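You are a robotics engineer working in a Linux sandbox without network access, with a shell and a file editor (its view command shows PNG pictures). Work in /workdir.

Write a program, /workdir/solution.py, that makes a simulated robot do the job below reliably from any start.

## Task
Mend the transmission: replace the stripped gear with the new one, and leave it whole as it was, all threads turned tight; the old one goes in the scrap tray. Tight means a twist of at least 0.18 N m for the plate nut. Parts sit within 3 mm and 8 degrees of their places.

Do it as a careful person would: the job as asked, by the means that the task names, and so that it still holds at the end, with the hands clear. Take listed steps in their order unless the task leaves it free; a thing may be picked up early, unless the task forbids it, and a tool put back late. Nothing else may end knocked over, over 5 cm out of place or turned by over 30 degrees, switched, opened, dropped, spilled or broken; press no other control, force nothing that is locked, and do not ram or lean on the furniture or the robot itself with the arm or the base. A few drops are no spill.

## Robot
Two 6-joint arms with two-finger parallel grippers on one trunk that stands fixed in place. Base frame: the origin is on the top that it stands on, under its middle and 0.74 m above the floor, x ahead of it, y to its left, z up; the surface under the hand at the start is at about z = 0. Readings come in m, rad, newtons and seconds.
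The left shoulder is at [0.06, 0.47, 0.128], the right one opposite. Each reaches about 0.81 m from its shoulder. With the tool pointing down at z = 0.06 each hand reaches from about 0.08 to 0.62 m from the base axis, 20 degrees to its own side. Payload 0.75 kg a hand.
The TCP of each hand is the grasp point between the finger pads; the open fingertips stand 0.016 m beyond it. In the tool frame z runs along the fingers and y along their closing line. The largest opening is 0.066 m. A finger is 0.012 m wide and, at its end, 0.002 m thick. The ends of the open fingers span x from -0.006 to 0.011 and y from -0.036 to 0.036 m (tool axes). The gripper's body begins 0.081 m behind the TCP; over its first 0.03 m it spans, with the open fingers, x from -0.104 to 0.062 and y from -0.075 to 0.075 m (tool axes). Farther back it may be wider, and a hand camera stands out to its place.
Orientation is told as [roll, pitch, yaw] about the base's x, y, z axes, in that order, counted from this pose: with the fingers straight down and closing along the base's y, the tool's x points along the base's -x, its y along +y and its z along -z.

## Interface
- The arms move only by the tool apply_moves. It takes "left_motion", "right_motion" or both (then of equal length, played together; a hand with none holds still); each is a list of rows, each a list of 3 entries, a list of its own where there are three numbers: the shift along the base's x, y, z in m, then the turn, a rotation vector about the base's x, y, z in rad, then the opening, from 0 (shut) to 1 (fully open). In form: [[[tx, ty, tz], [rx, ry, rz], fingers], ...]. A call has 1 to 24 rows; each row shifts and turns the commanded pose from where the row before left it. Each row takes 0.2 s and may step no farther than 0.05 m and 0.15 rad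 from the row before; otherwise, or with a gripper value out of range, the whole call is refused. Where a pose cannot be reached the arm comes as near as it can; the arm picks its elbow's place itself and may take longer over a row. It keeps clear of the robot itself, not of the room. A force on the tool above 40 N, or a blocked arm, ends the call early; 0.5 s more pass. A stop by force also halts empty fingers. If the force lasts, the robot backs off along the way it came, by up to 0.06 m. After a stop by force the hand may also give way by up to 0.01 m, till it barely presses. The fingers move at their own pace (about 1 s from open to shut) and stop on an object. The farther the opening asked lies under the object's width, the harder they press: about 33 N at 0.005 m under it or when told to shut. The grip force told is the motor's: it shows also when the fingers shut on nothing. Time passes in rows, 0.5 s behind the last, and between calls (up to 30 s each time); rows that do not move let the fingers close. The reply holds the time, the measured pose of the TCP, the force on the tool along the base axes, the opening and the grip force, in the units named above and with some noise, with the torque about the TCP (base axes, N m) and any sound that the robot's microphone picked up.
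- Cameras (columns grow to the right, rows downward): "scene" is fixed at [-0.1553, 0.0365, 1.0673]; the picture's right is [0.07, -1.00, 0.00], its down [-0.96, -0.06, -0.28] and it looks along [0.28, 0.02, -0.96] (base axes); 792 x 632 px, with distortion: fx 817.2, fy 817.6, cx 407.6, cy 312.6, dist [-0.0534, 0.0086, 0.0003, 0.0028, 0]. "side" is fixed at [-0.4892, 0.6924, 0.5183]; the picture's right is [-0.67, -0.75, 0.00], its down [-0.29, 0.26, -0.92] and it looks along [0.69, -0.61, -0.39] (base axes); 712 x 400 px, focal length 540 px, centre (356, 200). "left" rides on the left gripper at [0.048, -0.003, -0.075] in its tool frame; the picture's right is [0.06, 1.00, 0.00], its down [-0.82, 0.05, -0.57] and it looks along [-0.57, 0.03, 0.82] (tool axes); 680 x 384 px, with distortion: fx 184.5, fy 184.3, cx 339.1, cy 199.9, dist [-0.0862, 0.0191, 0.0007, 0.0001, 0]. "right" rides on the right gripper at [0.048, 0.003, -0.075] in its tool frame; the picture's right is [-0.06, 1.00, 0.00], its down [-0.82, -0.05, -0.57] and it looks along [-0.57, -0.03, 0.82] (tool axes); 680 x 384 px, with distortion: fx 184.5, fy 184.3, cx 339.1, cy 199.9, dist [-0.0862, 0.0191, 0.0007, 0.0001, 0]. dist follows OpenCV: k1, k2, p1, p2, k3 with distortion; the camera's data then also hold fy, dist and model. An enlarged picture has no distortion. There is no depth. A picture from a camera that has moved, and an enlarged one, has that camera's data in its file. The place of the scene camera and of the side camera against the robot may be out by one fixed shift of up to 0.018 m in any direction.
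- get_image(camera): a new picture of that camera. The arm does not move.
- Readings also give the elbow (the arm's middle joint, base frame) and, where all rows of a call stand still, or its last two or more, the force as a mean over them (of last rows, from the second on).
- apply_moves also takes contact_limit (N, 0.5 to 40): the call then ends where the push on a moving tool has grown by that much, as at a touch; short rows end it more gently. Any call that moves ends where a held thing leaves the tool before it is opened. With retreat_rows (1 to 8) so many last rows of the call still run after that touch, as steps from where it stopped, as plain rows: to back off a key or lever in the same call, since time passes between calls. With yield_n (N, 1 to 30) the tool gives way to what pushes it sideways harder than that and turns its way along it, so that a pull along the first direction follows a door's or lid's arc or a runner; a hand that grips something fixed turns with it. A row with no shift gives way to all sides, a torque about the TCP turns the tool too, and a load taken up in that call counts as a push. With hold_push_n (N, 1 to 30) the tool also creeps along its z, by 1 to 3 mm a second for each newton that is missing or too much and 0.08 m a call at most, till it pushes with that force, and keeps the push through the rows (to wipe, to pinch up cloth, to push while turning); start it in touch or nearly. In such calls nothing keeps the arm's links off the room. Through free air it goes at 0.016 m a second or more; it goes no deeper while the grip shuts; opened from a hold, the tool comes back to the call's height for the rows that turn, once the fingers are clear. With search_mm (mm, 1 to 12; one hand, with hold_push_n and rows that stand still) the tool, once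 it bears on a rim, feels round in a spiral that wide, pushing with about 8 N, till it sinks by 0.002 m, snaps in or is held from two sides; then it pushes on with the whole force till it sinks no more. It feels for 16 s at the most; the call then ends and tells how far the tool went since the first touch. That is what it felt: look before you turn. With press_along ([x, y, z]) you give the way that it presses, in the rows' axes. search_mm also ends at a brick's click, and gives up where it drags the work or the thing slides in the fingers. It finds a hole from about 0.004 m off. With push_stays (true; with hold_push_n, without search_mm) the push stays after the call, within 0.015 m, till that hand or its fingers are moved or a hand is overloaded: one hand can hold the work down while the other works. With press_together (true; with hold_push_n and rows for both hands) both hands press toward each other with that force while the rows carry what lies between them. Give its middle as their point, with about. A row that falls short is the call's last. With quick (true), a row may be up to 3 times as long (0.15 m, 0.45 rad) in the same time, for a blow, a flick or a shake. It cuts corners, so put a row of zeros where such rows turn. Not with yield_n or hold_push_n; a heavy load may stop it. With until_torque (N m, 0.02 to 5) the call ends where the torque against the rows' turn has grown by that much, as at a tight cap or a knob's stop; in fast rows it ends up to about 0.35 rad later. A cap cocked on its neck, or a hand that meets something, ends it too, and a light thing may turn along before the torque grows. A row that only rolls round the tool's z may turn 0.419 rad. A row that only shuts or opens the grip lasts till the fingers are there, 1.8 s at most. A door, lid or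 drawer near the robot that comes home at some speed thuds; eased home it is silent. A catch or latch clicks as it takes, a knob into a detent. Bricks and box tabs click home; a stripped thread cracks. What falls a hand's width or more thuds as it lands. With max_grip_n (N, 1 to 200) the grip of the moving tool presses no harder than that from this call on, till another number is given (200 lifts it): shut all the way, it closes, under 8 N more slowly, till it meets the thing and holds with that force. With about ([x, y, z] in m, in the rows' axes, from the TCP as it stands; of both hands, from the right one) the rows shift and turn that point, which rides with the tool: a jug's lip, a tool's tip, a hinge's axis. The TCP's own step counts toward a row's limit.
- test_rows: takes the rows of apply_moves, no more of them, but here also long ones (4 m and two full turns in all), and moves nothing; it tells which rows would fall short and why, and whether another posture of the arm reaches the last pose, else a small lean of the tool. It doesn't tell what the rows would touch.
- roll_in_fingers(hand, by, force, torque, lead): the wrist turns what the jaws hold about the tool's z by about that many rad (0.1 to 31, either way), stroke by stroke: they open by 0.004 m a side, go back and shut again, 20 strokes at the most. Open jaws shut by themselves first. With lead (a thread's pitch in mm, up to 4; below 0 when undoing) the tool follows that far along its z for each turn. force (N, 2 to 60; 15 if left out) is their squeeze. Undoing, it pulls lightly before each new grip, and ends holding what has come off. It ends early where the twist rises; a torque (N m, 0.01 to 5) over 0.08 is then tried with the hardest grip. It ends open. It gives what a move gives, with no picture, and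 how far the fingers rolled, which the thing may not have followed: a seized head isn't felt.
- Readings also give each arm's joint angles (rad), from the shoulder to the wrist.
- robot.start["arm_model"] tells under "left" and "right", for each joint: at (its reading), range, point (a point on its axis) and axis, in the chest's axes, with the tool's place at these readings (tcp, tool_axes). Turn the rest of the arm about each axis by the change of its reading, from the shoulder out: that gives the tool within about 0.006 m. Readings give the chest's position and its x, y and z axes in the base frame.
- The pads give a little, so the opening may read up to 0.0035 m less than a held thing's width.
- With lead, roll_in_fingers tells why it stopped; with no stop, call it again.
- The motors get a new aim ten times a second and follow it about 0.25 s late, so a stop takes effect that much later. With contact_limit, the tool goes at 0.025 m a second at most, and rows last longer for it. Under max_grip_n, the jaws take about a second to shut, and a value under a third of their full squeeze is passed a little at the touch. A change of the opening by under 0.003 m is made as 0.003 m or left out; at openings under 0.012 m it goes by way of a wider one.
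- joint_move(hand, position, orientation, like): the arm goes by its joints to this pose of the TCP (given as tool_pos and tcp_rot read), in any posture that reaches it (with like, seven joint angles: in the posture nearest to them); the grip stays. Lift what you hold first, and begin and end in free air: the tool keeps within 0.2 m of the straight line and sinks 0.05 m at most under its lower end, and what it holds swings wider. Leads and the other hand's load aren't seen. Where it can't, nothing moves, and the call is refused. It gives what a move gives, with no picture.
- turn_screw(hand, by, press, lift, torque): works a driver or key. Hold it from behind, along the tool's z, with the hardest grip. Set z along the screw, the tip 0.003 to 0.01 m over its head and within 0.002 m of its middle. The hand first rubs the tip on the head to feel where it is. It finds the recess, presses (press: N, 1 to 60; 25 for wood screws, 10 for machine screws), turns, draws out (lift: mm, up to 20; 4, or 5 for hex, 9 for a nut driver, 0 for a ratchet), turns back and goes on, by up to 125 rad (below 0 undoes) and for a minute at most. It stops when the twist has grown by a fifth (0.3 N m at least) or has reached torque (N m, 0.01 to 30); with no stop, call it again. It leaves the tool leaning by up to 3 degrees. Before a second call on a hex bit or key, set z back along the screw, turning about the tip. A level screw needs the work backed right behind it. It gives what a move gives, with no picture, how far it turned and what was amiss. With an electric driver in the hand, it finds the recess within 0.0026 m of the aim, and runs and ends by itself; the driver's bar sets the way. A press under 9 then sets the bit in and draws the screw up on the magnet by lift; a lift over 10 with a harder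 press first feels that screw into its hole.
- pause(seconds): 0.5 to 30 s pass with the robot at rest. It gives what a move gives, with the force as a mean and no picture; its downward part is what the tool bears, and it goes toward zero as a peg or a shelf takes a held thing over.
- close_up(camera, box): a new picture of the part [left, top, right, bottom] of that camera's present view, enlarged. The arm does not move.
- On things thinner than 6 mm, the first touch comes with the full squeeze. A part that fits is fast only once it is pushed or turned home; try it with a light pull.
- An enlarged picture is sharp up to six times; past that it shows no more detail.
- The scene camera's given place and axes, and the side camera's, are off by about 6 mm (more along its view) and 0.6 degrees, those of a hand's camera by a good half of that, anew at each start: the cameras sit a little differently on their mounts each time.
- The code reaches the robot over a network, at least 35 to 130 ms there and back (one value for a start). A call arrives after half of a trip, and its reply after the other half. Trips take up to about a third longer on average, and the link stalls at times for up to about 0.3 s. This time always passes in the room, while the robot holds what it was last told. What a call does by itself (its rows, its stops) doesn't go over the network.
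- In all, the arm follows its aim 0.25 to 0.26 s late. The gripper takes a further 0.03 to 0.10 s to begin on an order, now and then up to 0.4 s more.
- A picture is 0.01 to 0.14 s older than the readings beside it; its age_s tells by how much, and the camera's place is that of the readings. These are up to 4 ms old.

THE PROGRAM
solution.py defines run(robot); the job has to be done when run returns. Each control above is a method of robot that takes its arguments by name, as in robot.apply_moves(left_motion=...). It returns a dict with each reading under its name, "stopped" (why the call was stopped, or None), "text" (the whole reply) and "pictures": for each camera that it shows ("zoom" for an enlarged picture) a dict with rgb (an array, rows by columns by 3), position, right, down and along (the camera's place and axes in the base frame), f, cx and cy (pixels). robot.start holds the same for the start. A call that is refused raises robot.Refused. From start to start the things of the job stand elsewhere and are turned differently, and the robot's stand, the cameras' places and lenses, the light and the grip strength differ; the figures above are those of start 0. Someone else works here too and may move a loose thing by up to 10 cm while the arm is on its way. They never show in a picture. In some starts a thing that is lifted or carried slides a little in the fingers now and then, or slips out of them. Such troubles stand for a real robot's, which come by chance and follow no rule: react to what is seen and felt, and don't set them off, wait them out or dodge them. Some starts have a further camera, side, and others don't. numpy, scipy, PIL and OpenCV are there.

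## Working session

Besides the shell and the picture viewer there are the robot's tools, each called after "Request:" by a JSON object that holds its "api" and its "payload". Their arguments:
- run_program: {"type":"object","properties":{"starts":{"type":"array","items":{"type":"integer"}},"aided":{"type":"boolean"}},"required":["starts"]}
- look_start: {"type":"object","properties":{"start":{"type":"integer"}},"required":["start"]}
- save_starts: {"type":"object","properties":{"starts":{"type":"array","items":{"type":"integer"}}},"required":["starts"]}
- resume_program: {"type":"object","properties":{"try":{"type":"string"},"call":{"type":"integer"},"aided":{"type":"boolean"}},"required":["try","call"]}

Start 0 reads:
time_s: 0.0
left_tool_pos: [0.2704, 0.1026, 0.3001]
left_tcp_rot: [0.014, 0.007, -0.005]
left_contact_force: [-0.2, 0.2, -0.1]
left_moment: [0.0, 0.03, -0.03]
left_width: 0.066
left_finger_force: 0.0
left_joint angles: [1.052, 0.297, 0.0, 0.927, 0.0, 1.934, 1.045]
left_elbow: [0.1319, 0.3441, 0.3981]
right_tool_pos: [0.2755, -0.0878, 0.2998]
right_tcp_rot: [-0.014, 0.007, 0.005]
right_contact_force: [1.0, -0.2, 0.7]
right_moment: [0.02, -0.01, 0.0]
right_width: 0.066
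right_finger_force: 0.0
right_joint angles: [1.058, 0.37, 0.0, 0.813, 0.0, 1.974, 1.052]
right_elbow: [0.1412, -0.3271, 0.3861]
chest position: [-0.0, -0.0001, 0.1279]
chest axes: [[1.0, 0.0004, 0.0], [-0.0004, 1.0, 0.0], [0.0, 0.0, 1.0]]
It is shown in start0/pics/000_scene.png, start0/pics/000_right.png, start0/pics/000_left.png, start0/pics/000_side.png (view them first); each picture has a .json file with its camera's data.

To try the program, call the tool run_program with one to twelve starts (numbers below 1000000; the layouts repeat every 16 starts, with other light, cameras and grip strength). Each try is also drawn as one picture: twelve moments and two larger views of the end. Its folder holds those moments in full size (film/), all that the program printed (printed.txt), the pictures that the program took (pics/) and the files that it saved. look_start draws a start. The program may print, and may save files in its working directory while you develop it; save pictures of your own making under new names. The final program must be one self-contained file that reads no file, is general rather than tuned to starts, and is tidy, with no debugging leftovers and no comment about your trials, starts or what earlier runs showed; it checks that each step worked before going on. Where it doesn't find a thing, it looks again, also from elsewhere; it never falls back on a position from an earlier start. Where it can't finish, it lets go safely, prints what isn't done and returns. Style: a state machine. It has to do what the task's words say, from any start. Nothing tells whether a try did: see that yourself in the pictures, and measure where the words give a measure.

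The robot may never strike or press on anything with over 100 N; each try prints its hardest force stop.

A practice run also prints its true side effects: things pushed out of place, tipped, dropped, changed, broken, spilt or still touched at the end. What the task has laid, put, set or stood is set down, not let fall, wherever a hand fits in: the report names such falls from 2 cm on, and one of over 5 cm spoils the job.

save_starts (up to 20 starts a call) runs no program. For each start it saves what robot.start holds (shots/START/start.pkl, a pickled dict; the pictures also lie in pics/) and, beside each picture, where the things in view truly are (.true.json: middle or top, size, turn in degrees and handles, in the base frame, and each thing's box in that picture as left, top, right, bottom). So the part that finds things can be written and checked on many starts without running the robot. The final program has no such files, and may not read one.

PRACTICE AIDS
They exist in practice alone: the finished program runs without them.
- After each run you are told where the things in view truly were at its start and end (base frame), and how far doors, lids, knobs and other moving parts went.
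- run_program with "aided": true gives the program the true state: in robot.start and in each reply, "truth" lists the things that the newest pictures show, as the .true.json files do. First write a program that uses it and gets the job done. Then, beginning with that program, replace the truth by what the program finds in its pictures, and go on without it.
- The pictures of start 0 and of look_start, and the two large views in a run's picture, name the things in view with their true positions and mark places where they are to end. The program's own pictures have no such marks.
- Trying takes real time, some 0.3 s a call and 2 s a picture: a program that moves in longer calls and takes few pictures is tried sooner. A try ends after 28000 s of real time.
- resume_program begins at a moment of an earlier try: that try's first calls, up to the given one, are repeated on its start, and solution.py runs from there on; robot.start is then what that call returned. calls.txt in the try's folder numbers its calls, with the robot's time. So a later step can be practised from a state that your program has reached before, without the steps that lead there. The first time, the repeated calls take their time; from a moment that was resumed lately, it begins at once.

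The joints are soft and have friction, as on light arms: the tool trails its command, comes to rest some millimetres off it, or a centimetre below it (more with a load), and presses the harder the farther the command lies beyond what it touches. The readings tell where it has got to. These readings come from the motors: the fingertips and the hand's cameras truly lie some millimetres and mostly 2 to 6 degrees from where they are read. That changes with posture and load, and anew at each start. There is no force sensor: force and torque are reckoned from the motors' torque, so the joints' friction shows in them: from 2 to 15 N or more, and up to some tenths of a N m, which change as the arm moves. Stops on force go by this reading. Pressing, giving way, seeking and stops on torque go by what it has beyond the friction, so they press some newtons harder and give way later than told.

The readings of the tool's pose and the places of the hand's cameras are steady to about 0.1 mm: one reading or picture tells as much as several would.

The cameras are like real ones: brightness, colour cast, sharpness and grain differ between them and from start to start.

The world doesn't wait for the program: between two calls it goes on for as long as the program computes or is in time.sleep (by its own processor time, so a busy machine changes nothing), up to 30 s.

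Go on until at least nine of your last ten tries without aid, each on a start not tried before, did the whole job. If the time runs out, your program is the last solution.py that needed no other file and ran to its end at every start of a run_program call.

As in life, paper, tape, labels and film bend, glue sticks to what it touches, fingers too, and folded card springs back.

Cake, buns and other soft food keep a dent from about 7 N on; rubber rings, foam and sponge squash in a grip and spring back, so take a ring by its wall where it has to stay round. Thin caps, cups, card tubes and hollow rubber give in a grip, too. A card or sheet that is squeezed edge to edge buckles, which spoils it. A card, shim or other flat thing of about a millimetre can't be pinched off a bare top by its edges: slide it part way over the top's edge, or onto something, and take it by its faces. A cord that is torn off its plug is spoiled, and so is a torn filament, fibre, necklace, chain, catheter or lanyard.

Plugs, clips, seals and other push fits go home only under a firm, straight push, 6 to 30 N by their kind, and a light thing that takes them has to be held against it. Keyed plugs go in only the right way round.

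```bash
cd /workdir; ls -laR . | head -50; cat start0/pics/*.json; nproc; free -g; python3 -V; pip list 2>/dev/null
```

```text
.:
total 16
drwxr-xr-x  4 agent agent 4096 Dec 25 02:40 .
drwxr-xr-x 22 root  root  4096 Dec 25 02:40 ..
drwxr-xr-x  2 agent agent 4096 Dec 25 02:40 pics
drwxr-xr-x  3 agent agent 4096 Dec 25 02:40 start0

./pics:
total 8
drwxr-xr-x 2 agent agent 4096 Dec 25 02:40 .
drwxr-xr-x 4 agent agent 4096 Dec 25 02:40 ..

./start0:
total 12
drwxr-xr-x 3 agent agent 4096 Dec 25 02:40 .
drwxr-xr-x 4 agent agent 4096 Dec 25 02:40 ..
drwxr-xr-x 2 agent agent 4096 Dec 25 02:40 pics

./start0/pics:
total 1976
drwxr-xr-x 2 agent agent   4096 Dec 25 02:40 .
drwxr-xr-x 3 agent agent   4096 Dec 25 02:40 ..
-rw-r--r-- 1 agent agent    274 Jan  1  1970 000_left.json
-rw-r--r-- 1 agent agent 405369 Jan  1  1970 000_left.png
-rw-r--r-- 1 agent agent    277 Jan  1  1970 000_right.json
-rw-r--r-- 1 agent agent 339687 Jan  1  1970 000_right.png
-rw-r--r-- 1 agent agent    273 Jan  1  1970 000_scene.json
-rw-r--r-- 1 agent agent 767646 Jan  1  1970 000_scene.png
-rw-r--r-- 1 agent agent    200 Jan  1  1970 000_side.json
-rw-r--r-- 1 agent agent 480901 Jan  1  1970 000_side.png
{"position": [0.2222, 0.0988, 0.375], "right": [-0.055, 0.9984, 0.0138], "down": [0.8211, 0.0374, 0.5695], "along": [0.5681, 0.0427, -0.8218], "f": 184.5, "cx": 339.1, "cy": 199.9, "fy": 184.3, "dist": [-0.0862, 0.0191, 0.0007, 0.0001, 0], "model": "radial", "age_s": 0.037}{"position": [0.228, -0.0842, 0.3747], "right": [0.0548, 0.9984, -0.0144], "down": [0.8211, -0.0368, 0.5695], "along": [0.5681, -0.0431, -0.8218], "f": 184.5, "cx": 339.1, "cy": 199.9, "fy": 184.3, "dist": [-0.0862, 0.0191, 0.0007, 0.0001, 0], "model": "radial", "age_s": 0.03}{"position": [-0.1553, 0.0365, 1.0673], "right": [0.0652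, -0.9979, 0.0], "down": [-0.958, -0.0626, -0.2799], "along": [0.2793, 0.0182, -0.96], "f": 817.2, "cx": 407.6, "cy": 312.6, "fy": 817.6, "dist": [-0.0534, 0.0086, 0.0003, 0.0028, 0], "model": "radial", "age_s": 0.03}{"position": [-0.4892, 0.6924, 0.5183], "right": [-0.6656, -0.7463, 0.0], "down": [-0.2922, 0.2606, -0.9202], "along": [0.6868, -0.6125, -0.3915], "f": 540.4, "cx": 356.0, "cy": 200.0, "age_s": 0.034}2
               total        used        free      shared  buff/cache   available
Mem:               3           0           3           0           0           3
Swap:              0           0           0
Python 3.13.15
```

View /workdir/start0/pics/000_scene.png

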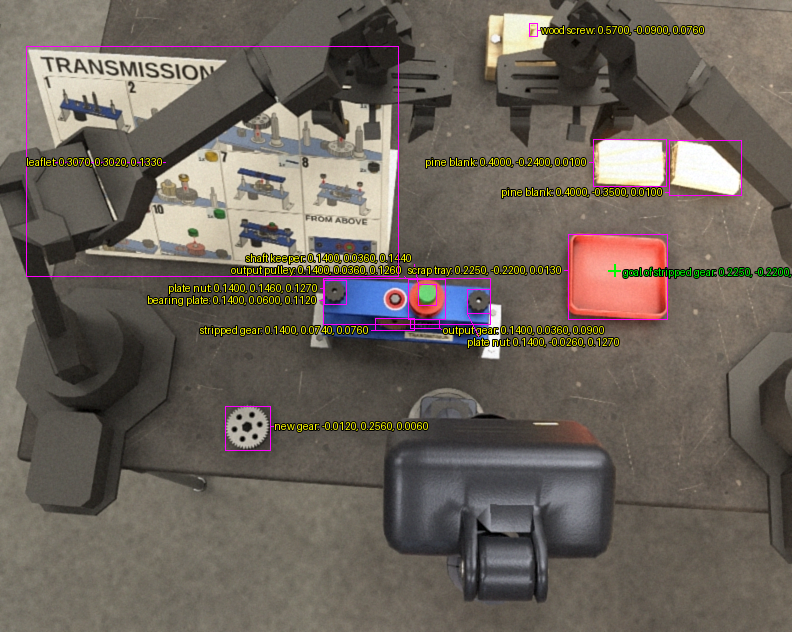

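View /workdir/start0/pics/000_right.png

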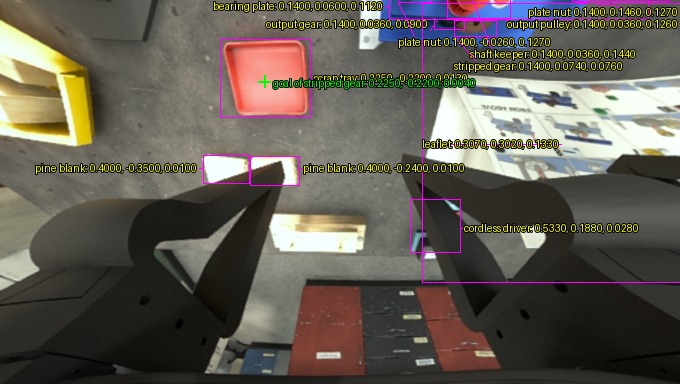

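View /workdir/start0/pics/000_left.png

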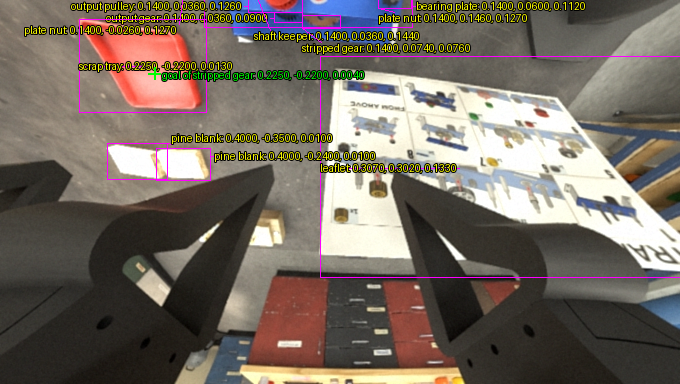

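View /workdir/start0/pics/000_side.png

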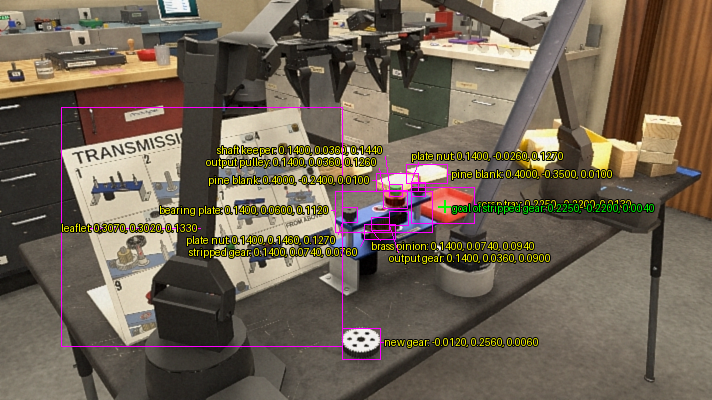

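Request:
{"api": "save_starts", "payload": {"starts": [0,1,2,3,4,5,6,7,8,9,10,11,12,13,14,15]}}

```text
shots/0: start.pkl, pics/000_scene.true.json, pics/000_right.true.json, pics/000_left.true.json, pics/000_side.true.json
shots/1: start.pkl, pics/000_scene.true.json, pics/000_right.true.json, pics/000_left.true.json, pics/000_side.true.json
shots/2: start.pkl, pics/000_scene.true.json, pics/000_right.true.json, pics/000_left.true.json, pics/000_side.true.json
shots/3: start.pkl, pics/000_scene.true.json, pics/000_right.true.json, pics/000_left.true.json, pics/000_side.true.json
shots/4: start.pkl, pics/000_scene.true.json, pics/000_right.true.json, pics/000_left.true.json, pics/000_side.true.json
shots/5: start.pkl, pics/000_scene.true.json, pics/000_right.true.json, pics/000_left.true.json, pics/000_side.true.json
shots/6: start.pkl, pics/000_scene.true.json, pics/000_right.true.json, pics/000_left.true.json, pics/000_side.true.json
shots/7: start.pkl, pics/000_scene.true.json, pics/000_right.true.json, pics/000_left.true.json, pics/000_side.true.json
shots/8: start.pkl, pics/000_scene.true.json, pics/000_right.true.json, pics/000_left.true.json, pics/000_side.true.json
shots/9: start.pkl, pics/000_scene.true.json, pics/000_right.true.json, pics/000_left.true.json, pics/000_side.true.json
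shots/10: start.pkl, pics/000_scene.true.json, pics/000_right.true.json, pics/000_left.true.json, pics/000_side.true.json
shots/11: start.pkl, pics/000_scene.true.json, pics/000_right.true.json, pics/000_left.true.json, pics/000_side.true.json
shots/12: start.pkl, pics/000_scene.true.json, pics/000_right.true.json, pics/000_left.true.json, pics/000_side.true.json
shots/13: start.pkl, pics/000_scene.true.json, pics/000_right.true.json, pics/000_left.true.json, pics/000_side.true.json
shots/14: start.pkl, pics/000_scene.true.json, pics/000_right.true.json, pics/000_left.true.json, pics/000_side.true.json
shots/15: start.pkl, pics/000_scene.true.json, pics/000_right.true.json, pics/000_left.true.json, pics/000_side.true.json
```

```bash
cd /workdir; ls -R shots/0; cat shots/0/pics/*scene*.true.json; python3 -c "
import pickle
d=pickle.load(open('shots/0/start.pkl','rb'))
for k,v in d.items():
    if k!='pictures': print(k,':',v)
for k,v in d['pictures'].items(): print(k,{a:(b if a!='rgb' else b.shape) for a,b in v.items()})
"; python3 -c "import numpy,scipy,cv2,PIL;print(numpy.__version__,scipy.__version__,cv2.__version__,PIL.__version__)"; python3 -c "import matplotlib"; python3 -c "import mujoco"; which gcc
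```

```text
shots/0:
pics
start.pkl

shots/0/pics:
000_left.json
000_left.png
000_left.true.json
000_right.json
000_right.png
000_right.true.json
000_scene.json
000_scene.png
000_scene.true.json
000_side.json
000_side.png
000_side.true.json
{"time_s": 0.0, "things": [{"name": "new gear", "centre": [-0.012, 0.256, 0.006], "size": [0.053, 0.052, 0.013], "yaw": -105.0, "tilt": 0, "foot_top_z": [0.0, 0.013], "box": [225, 406, 270, 450]}, {"name": "brass pinion", "centre": [0.14, 0.074, 0.094], "size": [0.03, 0.029, 0.024], "yaw": -90.0, "tilt": 0, "foot_top_z": [0.083, 0.106]}, {"name": "output gear", "centre": [0.14, 0.036, 0.09], "size": [0.045, 0.044, 0.013], "yaw": -90.0, "tilt": 0, "foot_top_z": [0.084, 0.096], "box": [410, 319, 439, 328]}, {"name": "bearing plate", "centre": [0.14, 0.06, 0.112], "size": [0.2, 0.044, 0.009], "yaw": -90.0, "tilt": 0, "foot_top_z": [0.108, 0.117], "box": [323, 278, 490, 324]}, {"name": "output pulley", "centre": [0.14, 0.036, 0.126], "size": [0.042, 0.042, 0.018], "yaw": -90.0, "tilt": 0, "foot_top_z": [0.117, 0.135], "box": [408, 279, 445, 319]}, {"name": "plate nut", "centre": [0.14, 0.146, 0.127], "size": [0.025, 0.025, 0.02], "yaw": -90.0, "tilt": 0, "foot_top_z": [0.117, 0.137], "box": [324, 280, 346, 304]}, {"name": "plate nut", "centre": [0.14, -0.026, 0.127], "size": [0.025, 0.025, 0.02], "yaw": -90.0, "tilt": 0, "foot_top_z": [0.117, 0.137], "box": [467, 289, 490, 313]}, {"name": "shaft keeper", "centre": [0.14, 0.036, 0.144], "size": [0.022, 0.022, 0.015], "yaw": -90.0, "tilt": 0, "foot_top_z": [0.136, 0.151], "box": [418, 284, 436, 305]}, {"name": "stripped gear", "centre": [0.14, 0.074, 0.076], "size": [0.053, 0.052, 0.013], "yaw": -90.0, "tilt": 0, "foot_top_z": [0.07, 0.083], "box": [375, 318, 414, 330]}, {"name": "scrap tray",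 "top": [0.225, -0.22, 0.004], "size": [0.118, 0.098], "yaw": -90.0}, {"name": "leaflet", "centre": [0.307, 0.302, 0.133], "size": [0.42, 0.193, 0.265], "yaw": -91.0, "tilt": 0, "foot_top_z": [0.0, 0.265], "box": [26, 46, 398, 276]}, {"name": "scrap tray", "centre": [0.225, -0.22, 0.013], "size": [0.13, 0.11, 0.025], "yaw": -90.0, "tilt": 0, "foot_top_z": [0.0, 0.025], "box": [568, 234, 667, 319]}, {"name": "pine blank", "centre": [0.4, -0.24, 0.01], "size": [0.09, 0.06, 0.019], "yaw": 91.0, "tilt": 0, "foot_top_z": [0.0, 0.019], "box": [593, 139, 666, 186]}, {"name": "wood screw", "centre": [0.57, -0.09, 0.076], "moves": "turns", "axis": [0.0, 0.0, -1.0], "pivot": [0.57, -0.09, 0.07], "now": 0.0, "shut_open": [0.0, 3240.0], "box": [529, 23, 537, 36]}, {"name": "cordless driver", "centre": [0.533, 0.188, 0.028], "size": [0.145, 0.223, 0.056], "yaw": 90.0, "tilt": 0, "foot_top_z": [0.0, 0.056]}, {"name": "pine blank", "centre": [0.4, -0.35, 0.01], "size": [0.09, 0.06, 0.019], "yaw": 83.0, "tilt": 0, "foot_top_z": [0.0, 0.019], "box": [669, 140, 741, 195]}]}stopped : None
text : time_s: 0.0
left_tool_pos: [0.2704, 0.1026, 0.3001]
left_tcp_rot: [0.014, 0.007, -0.005]
left_contact_force: [-0.2, 0.2, -0.1]
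left_moment: [0.0, 0.03, -0.03]
left_width: 0.066
left_finger_force: 0.0
left_joint angles: [1.052, 0.297, 0.0, 0.927, 0.0, 1.934, 1.045]
left_elbow: [0.1319, 0.3441, 0.3981]
right_tool_pos: [0.2755, -0.0878, 0.2998]
right_tcp_rot: [-0.014, 0.007, 0.005]
right_contact_force: [1.0, -0.2, 0.7]
right_moment: [0.02, -0.01, 0.0]
right_width: 0.066
right_finger_force: 0.0
right_joint angles: [1.058, 0.37, 0.0, 0.813, 0.0, 1.974, 1.052]
right_elbow: [0.1412, -0.3271, 0.3861]
chest position: [-0.0, -0.0001, 0.1279]
chest axes: [[1.0, 0.0004, 0.0], [-0.0004, 1.0, 0.0], [0.0, 0.0, 1.0]]
time_s : 0.0
left_tool_pos : [0.2704, 0.1026, 0.3001]
left_tcp_rot : [0.014, 0.007, -0.005]
left_contact_force : [-0.2, 0.2, -0.1]
left_moment : [0.0, 0.03, -0.03]
left_width : 0.066
left_finger_force : 0.0
left_joint angles : [1.052, 0.297, 0.0, 0.927, 0.0, 1.934, 1.045]
left_elbow : [0.1319, 0.3441, 0.3981]
right_tool_pos : [0.2755, -0.0878, 0.2998]
right_tcp_rot : [-0.014, 0.007, 0.005]
right_contact_force : [1.0, -0.2, 0.7]
right_moment : [0.02, -0.01, 0.0]
right_width : 0.066
right_finger_force : 0.0
right_joint angles : [1.058, 0.37, 0.0, 0.813, 0.0, 1.974, 1.052]
right_elbow : [0.1412, -0.3271, 0.3861]
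chest position : [-0.0, -0.0001, 0.1279]
chest axes : [[1.0, 0.0004, 0.0], [-0.0004, 1.0, 0.0], [0.0, 0.0, 1.0]]
arm_model : {'left': {'at': [1.05156, 0.29653, 0.0, 0.92607, 0.0, 1.9347, 1.04598], 'range': [[-3.05433, 3.05433], [-1.81514, 1.22173], [0.0, 0.0], [0.03491, 3.10669], [-3.05433, 3.05433], [-1.8326, 2.19911], [-3.05433, 3.05433]], 'point': [[0.06, 0.47, -0.048], [0.06, 0.47, 0.0], [0.06, 0.47, 0.0], [0.1318, 0.3444, 0.2695], [0.225, 0.1812, 0.3378], [0.2717, 0.0996, 0.3719], [0.2709, 0.101, 0.2671]], 'axis': [[0.0, 0.0, -1.0], [0.8682, 0.4961, 0.0], [0.0, 0.0, 0.0], [0.8682, 0.4961, 0.0], [-0.4664, 0.8162, -0.3411], [0.8682, 0.4962, 0.0], [0.0078, -0.0137, 0.9999]], 'slides': [False, False, False, False, False, False, False], 'tcp': [0.2702, 0.1023, 0.1721], 'tool_axes': [[-1.0, 0.0048, 0.007], [0.0049, 0.9999, 0.0136], [-0.007, 0.0137, -0.9999]]}, 'right': {'at': [1.05802, 0.37001, 0.0, 0.81315, 0.00035, 1.97432, 1.05208], 'range': [[-3.05433, 3.05433], [-1.81514, 1.22173], [0.0, 0.0], [0.03491, 3.10669], [-3.05433, 3.05433], [-1.8326, 2.19911], [-3.05433, 3.05433]], 'point': [[0.06, -0.47, -0.048], [0.06, -0.47, 0.0], [0.06, -0.47, 0.0], [0.1405, -0.3271, 0.2582], [0.2313, -0.1657, 0.3338], [0.2768, -0.0851, 0.3716], [0.2759, -0.0865, 0.2668]], 'axis': [[0.0, 0.0, 1.0], [-0.8713, 0.4907, 0.0], [0.0, 0.0, 0.0], [-0.8713, 0.4907, 0.0], [0.4543, 0.8067, 0.3779], [-0.8714, 0.4906, 0.0003], [-0.008, -0.0137, -0.9999]], 'slides': [False, False, False, False, False, False, False], 'tcp': [0.2752, -0.0878, 0.1719], 'tool_axes': [[-1.0, -0.005, 0.0073], [-0.0051, 0.9999, -0.0137], [-0.0072, -0.0137, -0.9999]]}}
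scene {'position': array([-0.1553,  0.0365,  1.0673]), 'right': array([ 0.0652, -0.9979,  0.    ]), 'down': array([-0.958 , -0.0626, -0.2799]), 'along': array([ 0.2793,  0.0182, -0.96  ]), 'f': 817.2, 'cx': 407.6, 'cy': 312.6, 'fy': 817.6, 'dist': array([-0.0534,  0.0086,  0.0003,  0.0028,  0.    ]), 'model': 'radial', 'age_s': 0.03, 'rgb': (632, 792, 3)}
right {'position': array([ 0.228 , -0.0842,  0.3747]), 'right': array([ 0.0548,  0.9984, -0.0144]), 'down': array([ 0.8211, -0.0368,  0.5695]), 'along': array([ 0.5681, -0.0431, -0.8218]), 'f': 184.5, 'cx': 339.1, 'cy': 199.9, 'fy': 184.3, 'dist': array([-0.0862,  0.0191,  0.0007,  0.0001,  0.    ]), 'model': 'radial', 'age_s': 0.03, 'rgb': (384, 680, 3)}
left {'position': array([0.2222, 0.0988, 0.375 ]), 'right': array([-0.055 ,  0.9984,  0.0138]), 'down': array([0.8211, 0.0374, 0.5695]), 'along': array([ 0.5681,  0.0427, -0.8218]), 'f': 184.5, 'cx': 339.1, 'cy': 199.9, 'fy': 184.3, 'dist': array([-0.0862,  0.0191,  0.0007,  0.0001,  0.    ]), 'model': 'radial', 'age_s': 0.037, 'rgb': (384, 680, 3)}
side {'position': array([-0.4892,  0.6924,  0.5183]), 'right': array([-0.6656, -0.7463,  0.    ]), 'down': array([-0.2922,  0.2606, -0.9202]), 'along': array([ 0.6868, -0.6125, -0.3915]), 'f': 540.4, 'cx': 356.0, 'cy': 200.0, 'age_s': 0.034, 'rgb': (400, 712, 3)}
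2.3.5 1.16.1 4.12.0 12.3.0Traceback (most recent call last):
  File "<string>", line 1, in <module>
    import matplotlib
ModuleNotFoundError: No module named 'matplotlib'
which: no gcc in (/usr/local/sbin:/usr/local/bin:/usr/sbin:/usr/bin:/sbin:/bin)
```

```bash
cd /workdir; python3 - <<'E'
import json,pickle,glob
import numpy as np
from PIL import Image
for s in range(16):
    d=pickle.load(open(f'shots/{s}/start.pkl','rb'))
    t=json.load(open(f'shots/{s}/pics/000_scene.true.json'))['things']
    print('---',s,list(d['pictures']),d['pictures']['scene']['position'],d['pictures']['scene']['f'],d['chest position'],d['left_tool_pos'],d['right_tool_pos'])
    for x in t:
        print('   ',x['name'],x.get('centre',x.get('top')),x.get('yaw'),x.get('size'))
ims=[Image.open(f'shots/{s}/pics/000_scene.png').convert('RGB') for s in range(16)]
for k in range(4):
    W=Image.new('RGB',(792*2,632*2))
    for i in range(4): W.paste(ims[k*4+i],((i%2)*792,(i//2)*632))
    W.save(f'pics/m{k}.png')
E
```

```text
--- 0 ['scene', 'right', 'left', 'side'] [-0.1553  0.0365  1.0673] 817.2 [-0.0, -0.0001, 0.1279] [0.2704, 0.1026, 0.3001] [0.2755, -0.0878, 0.2998]
    new gear [-0.012, 0.256, 0.006] -105.0 [0.053, 0.052, 0.013]
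    brass pinion [0.14, 0.074, 0.094] -90.0 [0.03, 0.029, 0.024]
    output gear [0.14, 0.036, 0.09] -90.0 [0.045, 0.044, 0.013]
    bearing plate [0.14, 0.06, 0.112] -90.0 [0.2, 0.044, 0.009]
    output pulley [0.14, 0.036, 0.126] -90.0 [0.042, 0.042, 0.018]
    plate nut [0.14, 0.146, 0.127] -90.0 [0.025, 0.025, 0.02]
    plate nut [0.14, -0.026, 0.127] -90.0 [0.025, 0.025, 0.02]
    shaft keeper [0.14, 0.036, 0.144] -90.0 [0.022, 0.022, 0.015]
    stripped gear [0.14, 0.074, 0.076] -90.0 [0.053, 0.052, 0.013]
    scrap tray [0.225, -0.22, 0.004] -90.0 [0.118, 0.098]
    leaflet [0.307, 0.302, 0.133] -91.0 [0.42, 0.193, 0.265]
    scrap tray [0.225, -0.22, 0.013] -90.0 [0.13, 0.11, 0.025]
    pine blank [0.4, -0.24, 0.01] 91.0 [0.09, 0.06, 0.019]
    wood screw [0.57, -0.09, 0.076] None None
    cordless driver [0.533, 0.188, 0.028] 90.0 [0.145, 0.223, 0.056]
    pine blank [0.4, -0.35, 0.01] 83.0 [0.09, 0.06, 0.019]
--- 1 ['scene', 'right', 'left', 'side'] [-0.4274  0.6384  0.7185] 795.0 [0.0, -0.0001, 0.1281] [0.267, 0.1092, 0.3] [0.2671, -0.1092, 0.3004]
    lower sleeve [0.14, 0.036, 0.077] -90.0 [0.02, 0.02, 0.014]
    new gear [0.131, 0.242, 0.006] -10.0 [0.053, 0.052, 0.013]
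    brass pinion [0.14, 0.074, 0.094] -90.0 [0.03, 0.029, 0.024]
    output gear [0.14, 0.036, 0.09] -90.0 [0.045, 0.044, 0.013]
    bearing plate [0.14, 0.06, 0.112] -90.0 [0.2, 0.044, 0.009]
    output pulley [0.14, 0.036, 0.126] -90.0 [0.042, 0.042, 0.018]
    plate nut [0.14, 0.146, 0.127] -90.0 [0.025, 0.025, 0.02]
    plate nut [0.14, -0.026, 0.127] -90.0 [0.025, 0.025, 0.02]
    shaft keeper [0.14, 0.036, 0.144] -90.0 [0.022, 0.022, 0.015]
    stripped gear [0.14, 0.074, 0.076] -90.0 [0.053, 0.052, 0.013]
    scrap tray [0.225, -0.22, 0.004] -90.0 [0.118, 0.098]
    leaflet [0.292, 0.328, 0.133] -90.0 [0.42, 0.193, 0.265]
    scrap tray [0.225, -0.22, 0.013] -90.0 [0.13, 0.11, 0.025]
    pine blank [0.4, -0.24, 0.01] 91.0 [0.09, 0.06, 0.019]
    cordless driver [0.533, 0.187, 0.028] 90.0 [0.145, 0.223, 0.056]
    driver chuck [0.45, 0.281, 0.028] None None
--- 2 ['scene', 'right', 'left', 'side'] [-0.3589  0.7327  0.6651] 763.1 [0.0, 0.0, 0.1279] [0.2719, 0.0966, 0.2999] [0.2675, -0.1091, 0.3]
    lower sleeve [0.14, 0.036, 0.077] -90.0 [0.02, 0.02, 0.014]
    new gear [0.023, 0.311, 0.006] -24.0 [0.053, 0.052, 0.013]
    brass pinion [0.14, 0.074, 0.094] -90.0 [0.03, 0.029, 0.024]
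    output gear [0.14, 0.036, 0.09] -90.0 [0.045, 0.044, 0.013]
    bearing plate [0.14, 0.06, 0.112] -90.0 [0.2, 0.044, 0.009]
    output pulley [0.14, 0.036, 0.126] -90.0 [0.042, 0.042, 0.018]
    plate nut [0.14, 0.146, 0.127] -90.0 [0.025, 0.025, 0.02]
    plate nut [0.14, -0.026, 0.127] -90.0 [0.025, 0.025, 0.02]
    shaft keeper [0.14, 0.036, 0.144] -90.0 [0.022, 0.022, 0.015]
    stripped gear [0.14, 0.074, 0.076] -90.0 [0.053, 0.052, 0.013]
    scrap tray [0.225, -0.22, 0.004] -90.0 [0.118, 0.098]
    leaflet [0.284, 0.321, 0.133] -91.0 [0.42, 0.193, 0.265]
    scrap tray [0.225, -0.22, 0.013] -90.0 [0.13, 0.11, 0.025]
    pine blank [0.4, -0.24, 0.01] 91.0 [0.09, 0.06, 0.019]
    cordless driver [0.533, 0.187, 0.028] 90.0 [0.145, 0.223, 0.056]
    driver chuck [0.45, 0.281, 0.028] None None
--- 3 ['scene', 'right', 'left', 'side'] [-0.2072  0.0436  1.1073] 726.1 [-0.0, 0.0, 0.1281] [0.2633, 0.119, 0.3004] [0.397, -0.4693, 0.2929]
    new gear [0.077, 0.296, 0.006] 34.0 [0.053, 0.052, 0.013]
    brass pinion [0.14, 0.074, 0.094] -90.0 [0.03, 0.029, 0.024]
    output gear [0.14, 0.036, 0.09] -90.0 [0.045, 0.044, 0.013]
    bearing plate [0.14, 0.06, 0.112] -90.0 [0.2, 0.044, 0.009]
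    output pulley [0.14, 0.036, 0.126] -90.0 [0.042, 0.042, 0.018]
    plate nut [0.14, 0.146, 0.127] -90.0 [0.025, 0.025, 0.02]
    plate nut [0.14, -0.026, 0.127] -90.0 [0.025, 0.025, 0.02]
    shaft keeper [0.14, 0.036, 0.144] -90.0 [0.022, 0.022, 0.015]
    stripped gear [0.14, 0.074, 0.076] -90.0 [0.053, 0.052, 0.013]
    scrap tray [0.225, -0.22, 0.004] -90.0 [0.118, 0.098]
    leaflet [0.29, 0.317, 0.133] -87.0 [0.42, 0.193, 0.265]
    pine blank [0.4, -0.35, 0.01] 83.0 [0.09, 0.06, 0.019]
    cordless driver [0.533, 0.187, 0.028] 90.0 [0.145, 0.223, 0.056]
    pine blank [0.4, -0.24, 0.01] 91.0 [0.09, 0.06, 0.019]
    wood screw [0.57, -0.21, 0.076] None None
    wood block [0.226, -0.7, 0.039] -125.0 [0.15, 0.05, 0.07]
--- 4 ['scene', 'right', 'left', 'side'] [-0.2032  0.1073  1.0293] 817.2 [-0.0, 0.0, 0.128] [0.3101, 0.1695, 0.3005] [0.2709, -0.0994, 0.3005]
    new gear [0.075, 0.309, 0.006] 80.0 [0.053, 0.052, 0.013]
    brass pinion [0.14, 0.074, 0.094] -90.0 [0.03, 0.029, 0.024]
    output gear [0.14, 0.036, 0.09] -90.0 [0.045, 0.044, 0.013]
    bearing plate [0.14, 0.06, 0.112] -90.0 [0.2, 0.044, 0.009]
    output pulley [0.14, 0.036, 0.126] -90.0 [0.042, 0.042, 0.018]
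    plate nut [0.14, 0.146, 0.127] -90.0 [0.025, 0.025, 0.02]
    plate nut [0.14, -0.026, 0.127] -90.0 [0.025, 0.025, 0.02]
    shaft keeper [0.14, 0.036, 0.144] -90.0 [0.022, 0.022, 0.015]
    stripped gear [0.14, 0.074, 0.076] -90.0 [0.053, 0.052, 0.013]
    scrap tray [0.225, -0.22, 0.004] -90.0 [0.118, 0.098]
    leaflet [0.298, 0.283, 0.133] -88.0 [0.42, 0.193, 0.265]
    scrap tray [0.225, -0.22, 0.013] -90.0 [0.13, 0.11, 0.025]
    cordless driver [0.533, 0.187, 0.028] 90.0 [0.145, 0.223, 0.056]
    pine blank [0.4, -0.24, 0.01] 91.0 [0.09, 0.06, 0.019]
    wood screw [0.57, -0.09, 0.076] None None
    drill battery pack [0.61, 0.165, 0.039] 90.0 [0.085, 0.062, 0.04]
--- 5 ['scene', 'right', 'left', 'side'] [-0.3249 -0.5289  0.6832] 817.2 [-0.0001, -0.0, 0.128] [0.305, 0.1788, 0.3006] [0.2769, -0.0812, 0.2996]
    new gear [0.008, 0.297, 0.006] -91.0 [0.053, 0.052, 0.013]
    brass pinion [0.14, 0.074, 0.094] -90.0 [0.03, 0.029, 0.024]
    output gear [0.14, 0.036, 0.09] -90.0 [0.045, 0.044, 0.013]
    bearing plate [0.14, 0.06, 0.112] -90.0 [0.2, 0.044, 0.009]
    output pulley [0.14, 0.036, 0.126] -90.0 [0.042, 0.042, 0.018]
    plate nut [0.14, 0.146, 0.127] -90.0 [0.025, 0.025, 0.02]
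    plate nut [0.14, -0.026, 0.127] -90.0 [0.025, 0.025, 0.02]
    shaft keeper [0.14, 0.036, 0.144] -90.0 [0.022, 0.022, 0.015]
    stripped gear [0.14, 0.074, 0.076] -90.0 [0.053, 0.052, 0.013]
    scrap tray [0.225, -0.22, 0.004] -90.0 [0.118, 0.098]
    leaflet [0.299, 0.317, 0.133] -89.0 [0.42, 0.193, 0.265]
    scrap tray [0.225, -0.22, 0.013] -90.0 [0.13, 0.11, 0.025]
    cordless driver trigger [0.496, 0.187, 0.028] None None
    cordless driver [0.533, 0.188, 0.028] 90.0 [0.145, 0.223, 0.056]
    pine blank [0.4, -0.24, 0.01] 91.0 [0.09, 0.06, 0.019]
    drill battery pack [0.61, 0.165, 0.039] 90.0 [0.085, 0.062, 0.04]
--- 6 ['scene', 'right', 'left', 'side'] [-0.125  -0.1033  1.055 ] 817.2 [-0.0001, -0.0, 0.1281] [0.2634, 0.1184, 0.3] [0.2642, -0.1154, 0.3006]
    new gear [0.053, 0.194, 0.006] 144.0 [0.053, 0.052, 0.013]
    brass pinion [0.14, 0.074, 0.094] -90.0 [0.03, 0.029, 0.024]
    output gear [0.14, 0.036, 0.09] -90.0 [0.045, 0.044, 0.013]
    bearing plate [0.14, 0.06, 0.112] -90.0 [0.2, 0.044, 0.009]
    output pulley [0.14, 0.036, 0.126] -90.0 [0.042, 0.042, 0.018]
    plate nut [0.14, 0.146, 0.127] -90.0 [0.025, 0.025, 0.02]
    plate nut [0.14, -0.026, 0.127] -90.0 [0.025, 0.025, 0.02]
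    shaft keeper [0.14, 0.036, 0.144] -90.0 [0.022, 0.022, 0.015]
    stripped gear [0.14, 0.074, 0.076] -90.0 [0.053, 0.052, 0.013]
    scrap tray [0.225, -0.22, 0.004] -90.0 [0.118, 0.098]
    leaflet [0.304, 0.298, 0.133] -90.0 [0.42, 0.193, 0.265]
    scrap tray [0.225, -0.22, 0.013] -90.0 [0.13, 0.11, 0.025]
    pine blank [0.4, -0.24, 0.01] 91.0 [0.09, 0.06, 0.019]
    cordless driver [0.533, 0.188, 0.028] 90.0 [0.145, 0.223, 0.056]
    wood screw [0.57, -0.21, 0.076] None None
    pine blank [0.4, -0.35, 0.01] 83.0 [0.09, 0.06, 0.019]
--- 7 ['scene', 'right', 'left', 'side'] [-0.2754  0.1662  1.0443] 817.2 [-0.0001, -0.0, 0.1281] [0.255, 0.1356, 0.3008] [0.2723, -0.0972, 0.3004]
    lower sleeve [0.14, 0.036, 0.077] -90.0 [0.02, 0.02, 0.014]
    new gear [0.113, 0.305, 0.006] -131.0 [0.053, 0.052, 0.013]
    brass pinion [0.14, 0.074, 0.094] -90.0 [0.03, 0.029, 0.024]
    output gear [0.14, 0.036, 0.09] -90.0 [0.045, 0.044, 0.013]
    bearing plate [0.14, 0.06, 0.112] -90.0 [0.2, 0.044, 0.009]
    output pulley [0.14, 0.036, 0.126] -90.0 [0.042, 0.042, 0.018]
    plate nut [0.14, 0.146, 0.127] -90.0 [0.025, 0.025, 0.02]
    plate nut [0.14, -0.026, 0.127] -90.0 [0.025, 0.025, 0.02]
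    shaft keeper [0.14, 0.036, 0.144] -90.0 [0.022, 0.022, 0.015]
    stripped gear [0.14, 0.074, 0.076] -90.0 [0.053, 0.052, 0.013]
    scrap tray [0.225, -0.22, 0.004] -90.0 [0.118, 0.098]
    leaflet [0.306, 0.349, 0.133] -90.0 [0.42, 0.193, 0.265]
    scrap tray [0.225, -0.22, 0.013] -90.0 [0.13, 0.11, 0.025]
    pine blank [0.4, -0.24, 0.01] 91.0 [0.09, 0.06, 0.019]
    driver chuck [0.45, 0.281, 0.028] None None
    cordless driver [0.533, 0.188, 0.028] 90.0 [0.145, 0.223, 0.056]
--- 8 ['scene', 'right', 'left', 'side'] [-0.3511  0.7521  0.6442] 804.4 [0.0, 0.0002, 0.128] [0.259, 0.1277, 0.3003] [0.2762, -0.0837, 0.3001]
    lower sleeve [0.14, 0.036, 0.077] -90.0 [0.02, 0.02, 0.014]
    new gear [0.067, 0.325, 0.006] 55.0 [0.053, 0.052, 0.013]
    brass pinion [0.14, 0.074, 0.094] -90.0 [0.03, 0.029, 0.024]
    output gear [0.14, 0.036, 0.09] -90.0 [0.045, 0.044, 0.013]
    bearing plate [0.14, 0.06, 0.112] -90.0 [0.2, 0.044, 0.009]
    output pulley [0.14, 0.036, 0.126] -90.0 [0.042, 0.042, 0.018]
    plate nut [0.14, 0.146, 0.127] -90.0 [0.025, 0.025, 0.02]
    plate nut [0.14, -0.026, 0.127] -90.0 [0.025, 0.025, 0.02]
    shaft keeper [0.14, 0.036, 0.144] -90.0 [0.022, 0.022, 0.015]
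    stripped gear [0.14, 0.074, 0.076] -90.0 [0.053, 0.052, 0.013]
    scrap tray [0.225, -0.22, 0.004] -90.0 [0.118, 0.098]
    leaflet [0.291, 0.326, 0.133] -89.0 [0.42, 0.193, 0.265]
    scrap tray [0.225, -0.22, 0.013] -90.0 [0.13, 0.11, 0.025]
    pine blank [0.4, -0.24, 0.01] 91.0 [0.09, 0.06, 0.019]
    cordless driver [0.533, 0.188, 0.028] 90.0 [0.145, 0.223, 0.056]
    wood screw [0.57, -0.09, 0.076] None None
--- 9 ['scene', 'right', 'left', 'side'] [-0.4752  0.7689  0.473 ] 807.5 [0.0, 0.0001, 0.1278] [0.2669, 0.1103, 0.3002] [0.2732, -0.0941, 0.2995]
    lower sleeve [0.14, 0.036, 0.077] -90.0 [0.02, 0.02, 0.014]
    new gear [0.009, 0.259, 0.006] 140.0 [0.053, 0.052, 0.013]
    brass pinion [0.14, 0.074, 0.094] -90.0 [0.03, 0.029, 0.024]
    output gear [0.14, 0.036, 0.09] -90.0 [0.045, 0.044, 0.013]
    gear spacer [0.14, 0.036, 0.102] -90.0 [0.021, 0.021, 0.01]
    bearing plate [0.14, 0.06, 0.112] -90.0 [0.2, 0.044, 0.009]
    output pulley [0.14, 0.036, 0.126] -90.0 [0.042, 0.042, 0.018]
    plate nut [0.14, 0.146, 0.127] -90.0 [0.025, 0.025, 0.02]
    plate nut [0.14, -0.026, 0.127] -90.0 [0.025, 0.025, 0.02]
    shaft keeper [0.14, 0.036, 0.144] -90.0 [0.022, 0.022, 0.015]
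    stripped gear [0.14, 0.074, 0.076] -90.0 [0.053, 0.052, 0.013]
    scrap tray [0.225, -0.22, 0.004] -90.0 [0.118, 0.098]
    scrap tray [0.225, -0.22, 0.013] -90.0 [0.13, 0.11, 0.025]
    leaflet [0.293, 0.345, 0.133] -89.0 [0.42, 0.193, 0.265]
    pine blank [0.4, -0.24, 0.01] 91.0 [0.09, 0.06, 0.019]
    cordless driver [0.533, 0.188, 0.028] 90.0 [0.145, 0.223, 0.056]
--- 10 ['scene', 'right', 'left', 'side'] [-0.2394  0.0676  1.1022] 721.1 [0.0001, 0.0001, 0.1279] [0.2677, 0.1093, 0.3003] [0.3964, -0.4695, 0.2938]
    new gear [-0.006, 0.241, 0.006] 58.0 [0.053, 0.052, 0.013]
    brass pinion [0.14, 0.074, 0.094] -90.0 [0.03, 0.029, 0.024]
    output gear [0.14, 0.036, 0.09] -90.0 [0.045, 0.044, 0.013]
    bearing plate [0.14, 0.06, 0.112] -90.0 [0.2, 0.044, 0.009]
    output pulley [0.14, 0.036, 0.126] -90.0 [0.042, 0.042, 0.018]
    plate nut [0.14, 0.146, 0.127] -90.0 [0.025, 0.025, 0.02]
    plate nut [0.14, -0.026, 0.127] -90.0 [0.025, 0.025, 0.02]
    shaft keeper [0.14, 0.036, 0.144] -90.0 [0.022, 0.022, 0.015]
    stripped gear [0.14, 0.074, 0.076] -90.0 [0.053, 0.052, 0.013]
    scrap tray [0.225, -0.22, 0.004] -90.0 [0.118, 0.098]
    pine blank [0.4, -0.35, 0.01] 83.0 [0.09, 0.06, 0.019]
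    leaflet [0.29, 0.339, 0.133] -86.0 [0.42, 0.193, 0.265]
    pine blank [0.4, -0.24, 0.01] 91.0 [0.09, 0.06, 0.019]
    cordless driver [0.533, 0.187, 0.028] 90.0 [0.145, 0.223, 0.056]
    wood screw [0.57, -0.21, 0.076] None None
    wood block [0.226, -0.7, 0.039] -125.0 [0.15, 0.05, 0.07]
--- 11 ['scene', 'right', 'left', 'side'] [-0.5563  0.7231  0.3484] 778.4 [0.0, -0.0001, 0.1279] [0.2641, 0.1147, 0.3007] [0.2731, -0.0935, 0.3005]
    lower sleeve [0.14, 0.036, 0.077] -90.0 [0.02, 0.02, 0.014]
    new gear [0.006, 0.294, 0.006] -174.0 [0.053, 0.052, 0.013]
    brass pinion [0.14, 0.074, 0.094] -90.0 [0.03, 0.029, 0.024]
    output gear [0.14, 0.036, 0.09] -90.0 [0.045, 0.044, 0.013]
    gear spacer [0.14, 0.036, 0.102] -90.0 [0.021, 0.021, 0.01]
    bearing plate [0.14, 0.06, 0.112] -90.0 [0.2, 0.044, 0.009]
    output pulley [0.14, 0.036, 0.126] -90.0 [0.042, 0.042, 0.018]
    plate nut [0.14, 0.146, 0.127] -90.0 [0.025, 0.025, 0.02]
    plate nut [0.14, -0.026, 0.127] -90.0 [0.025, 0.025, 0.02]
    shaft keeper [0.14, 0.036, 0.144] -90.0 [0.022, 0.022, 0.015]
    stripped gear [0.14, 0.074, 0.076] -90.0 [0.053, 0.052, 0.013]
    scrap tray [0.225, -0.22, 0.004] -90.0 [0.118, 0.098]
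    leaflet [0.309, 0.335, 0.133] -90.0 [0.42, 0.193, 0.265]
    scrap tray [0.225, -0.22, 0.013] -90.0 [0.13, 0.11, 0.025]
    pine blank [0.4, -0.24, 0.01] 91.0 [0.09, 0.06, 0.019]
    cordless driver trigger [0.496, 0.187, 0.028] None None
--- 12 ['scene', 'right', 'left', 'side'] [-0.1353  0.1193  1.1075] 676.7 [0.0, -0.0, 0.1278] [0.3226, 0.2666, 0.3014] [0.3008, -0.4698, 0.3251]
    lower sleeve [0.14, 0.036, 0.077] -90.0 [0.02, 0.02, 0.014]
    new gear [0.101, 0.264, 0.006] 128.0 [0.053, 0.052, 0.013]
    brass pinion [0.14, 0.074, 0.094] -90.0 [0.03, 0.029, 0.024]
    output gear [0.14, 0.036, 0.09] -90.0 [0.045, 0.044, 0.013]
    bearing plate [0.14, 0.06, 0.112] -90.0 [0.2, 0.044, 0.009]
    output pulley [0.14, 0.036, 0.126] -90.0 [0.042, 0.042, 0.018]
    plate nut [0.14, 0.146, 0.127] -90.0 [0.025, 0.025, 0.02]
    plate nut [0.14, -0.026, 0.127] -90.0 [0.025, 0.025, 0.02]
    shaft keeper [0.14, 0.036, 0.144] -90.0 [0.022, 0.022, 0.015]
    stripped gear [0.14, 0.074, 0.076] -90.0 [0.053, 0.052, 0.013]
    scrap tray [0.231, -0.002, 0.004] 93.0 [0.118, 0.098]
    leaflet [0.295, 0.298, 0.133] -91.0 [0.42, 0.193, 0.265]
    driver chuck [0.45, 0.281, 0.028] None None
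    cordless driver trigger [0.496, 0.187, 0.028] None None
    cordless driver [0.533, 0.187, 0.028] 90.0 [0.145, 0.223, 0.056]
    pine blank [0.4, -0.35, 0.01] 83.0 [0.09, 0.06, 0.019]
--- 13 ['scene', 'right', 'left', 'side'] [-0.3786  0.6973  0.6693] 767.4 [0.0, -0.0001, 0.1278] [0.2656, 0.1127, 0.3002] [0.3006, -0.4697, 0.325]
    lower sleeve [0.14, 0.036, 0.077] -90.0 [0.02, 0.02, 0.014]
    new gear [0.066, 0.318, 0.006] 89.0 [0.053, 0.052, 0.013]
    brass pinion [0.14, 0.074, 0.094] -90.0 [0.03, 0.029, 0.024]
    output gear [0.14, 0.036, 0.09] -90.0 [0.045, 0.044, 0.013]
    bearing plate [0.14, 0.06, 0.112] -90.0 [0.2, 0.044, 0.009]
    output pulley [0.14, 0.036, 0.126] -90.0 [0.042, 0.042, 0.018]
    plate nut [0.14, 0.146, 0.127] -90.0 [0.025, 0.025, 0.02]
    plate nut [0.14, -0.026, 0.127] -90.0 [0.025, 0.025, 0.02]
    shaft keeper [0.14, 0.036, 0.144] -90.0 [0.022, 0.022, 0.015]
    stripped gear [0.14, 0.074, 0.076] -90.0 [0.053, 0.052, 0.013]
    scrap tray [0.225, -0.22, 0.004] -90.0 [0.118, 0.098]
    leaflet [0.294, 0.337, 0.133] -87.0 [0.42, 0.193, 0.265]
    pine blank [0.4, -0.35, 0.01] 83.0 [0.09, 0.06, 0.019]
    driver chuck [0.45, 0.281, 0.028] None None
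    cordless driver [0.533, 0.187, 0.028] 90.0 [0.145, 0.223, 0.056]
    wood block [0.226, -0.7, 0.039] -125.0 [0.15, 0.05, 0.07]
--- 14 ['scene', 'right', 'left', 'side'] [-0.5279 -0.5266  0.337 ] 817.2 [-0.0, -0.0, 0.1281] [0.3068, 0.1747, 0.3009] [0.2607, -0.1227, 0.3007]
    lower sleeve [0.14, 0.036, 0.077] -90.0 [0.02, 0.02, 0.014]
    new gear [0.088, 0.27, 0.006] 91.0 [0.053, 0.052, 0.013]
    brass pinion [0.14, 0.074, 0.094] -90.0 [0.03, 0.029, 0.024]
    output gear [0.14, 0.036, 0.09] -90.0 [0.045, 0.044, 0.013]
    gear spacer [0.14, 0.036, 0.102] -90.0 [0.021, 0.021, 0.01]
    bearing plate [0.14, 0.06, 0.112] -90.0 [0.2, 0.044, 0.009]
    output pulley [0.14, 0.036, 0.126] -90.0 [0.042, 0.042, 0.018]
    plate nut [0.14, 0.146, 0.127] -90.0 [0.025, 0.025, 0.02]
    plate nut [0.14, -0.026, 0.127] -90.0 [0.025, 0.025, 0.02]
    shaft keeper [0.14, 0.036, 0.144] -90.0 [0.022, 0.022, 0.015]
    stripped gear [0.14, 0.074, 0.076] -90.0 [0.053, 0.052, 0.013]
    scrap tray [0.225, -0.22, 0.004] -90.0 [0.118, 0.098]
    leaflet [0.295, 0.309, 0.133] -93.0 [0.42, 0.193, 0.265]
    scrap tray [0.225, -0.22, 0.013] -90.0 [0.13, 0.11, 0.025]
    driver chuck [0.45, 0.281, 0.028] None None
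    pine blank [0.4, -0.24, 0.01] 91.0 [0.09, 0.06, 0.019]
--- 15 ['scene', 'right', 'left', 'side'] [-0.2926  0.5341  0.8173] 804.8 [-0.0002, 0.0, 0.1281] [0.3069, 0.1755, 0.3006] [0.2595, -0.1258, 0.3008]
    lower sleeve [0.14, 0.036, 0.077] -90.0 [0.02, 0.02, 0.014]
    new gear [0.027, 0.19, 0.006] -70.0 [0.053, 0.052, 0.013]
    brass pinion [0.14, 0.074, 0.094] -90.0 [0.03, 0.029, 0.024]
    output gear [0.14, 0.036, 0.09] -90.0 [0.045, 0.044, 0.013]
    bearing plate [0.14, 0.06, 0.112] -90.0 [0.2, 0.044, 0.009]
    output pulley [0.14, 0.036, 0.126] -90.0 [0.042, 0.042, 0.018]
    plate nut [0.14, 0.146, 0.127] -90.0 [0.025, 0.025, 0.02]
    plate nut [0.14, -0.026, 0.127] -90.0 [0.025, 0.025, 0.02]
    shaft keeper [0.14, 0.036, 0.144] -90.0 [0.022, 0.022, 0.015]
    stripped gear [0.14, 0.074, 0.076] -90.0 [0.053, 0.052, 0.013]
    scrap tray [0.225, -0.22, 0.004] -90.0 [0.118, 0.098]
    leaflet [0.301, 0.257, 0.133] -90.0 [0.42, 0.193, 0.265]
    scrap tray [0.225, -0.22, 0.013] -90.0 [0.13, 0.11, 0.025]
    cordless driver [0.533, 0.187, 0.028] 90.0 [0.145, 0.223, 0.056]
    pine blank [0.4, -0.24, 0.01] 91.0 [0.09, 0.06, 0.019]
    wood screw [0.57, -0.21, 0.076] None None
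```

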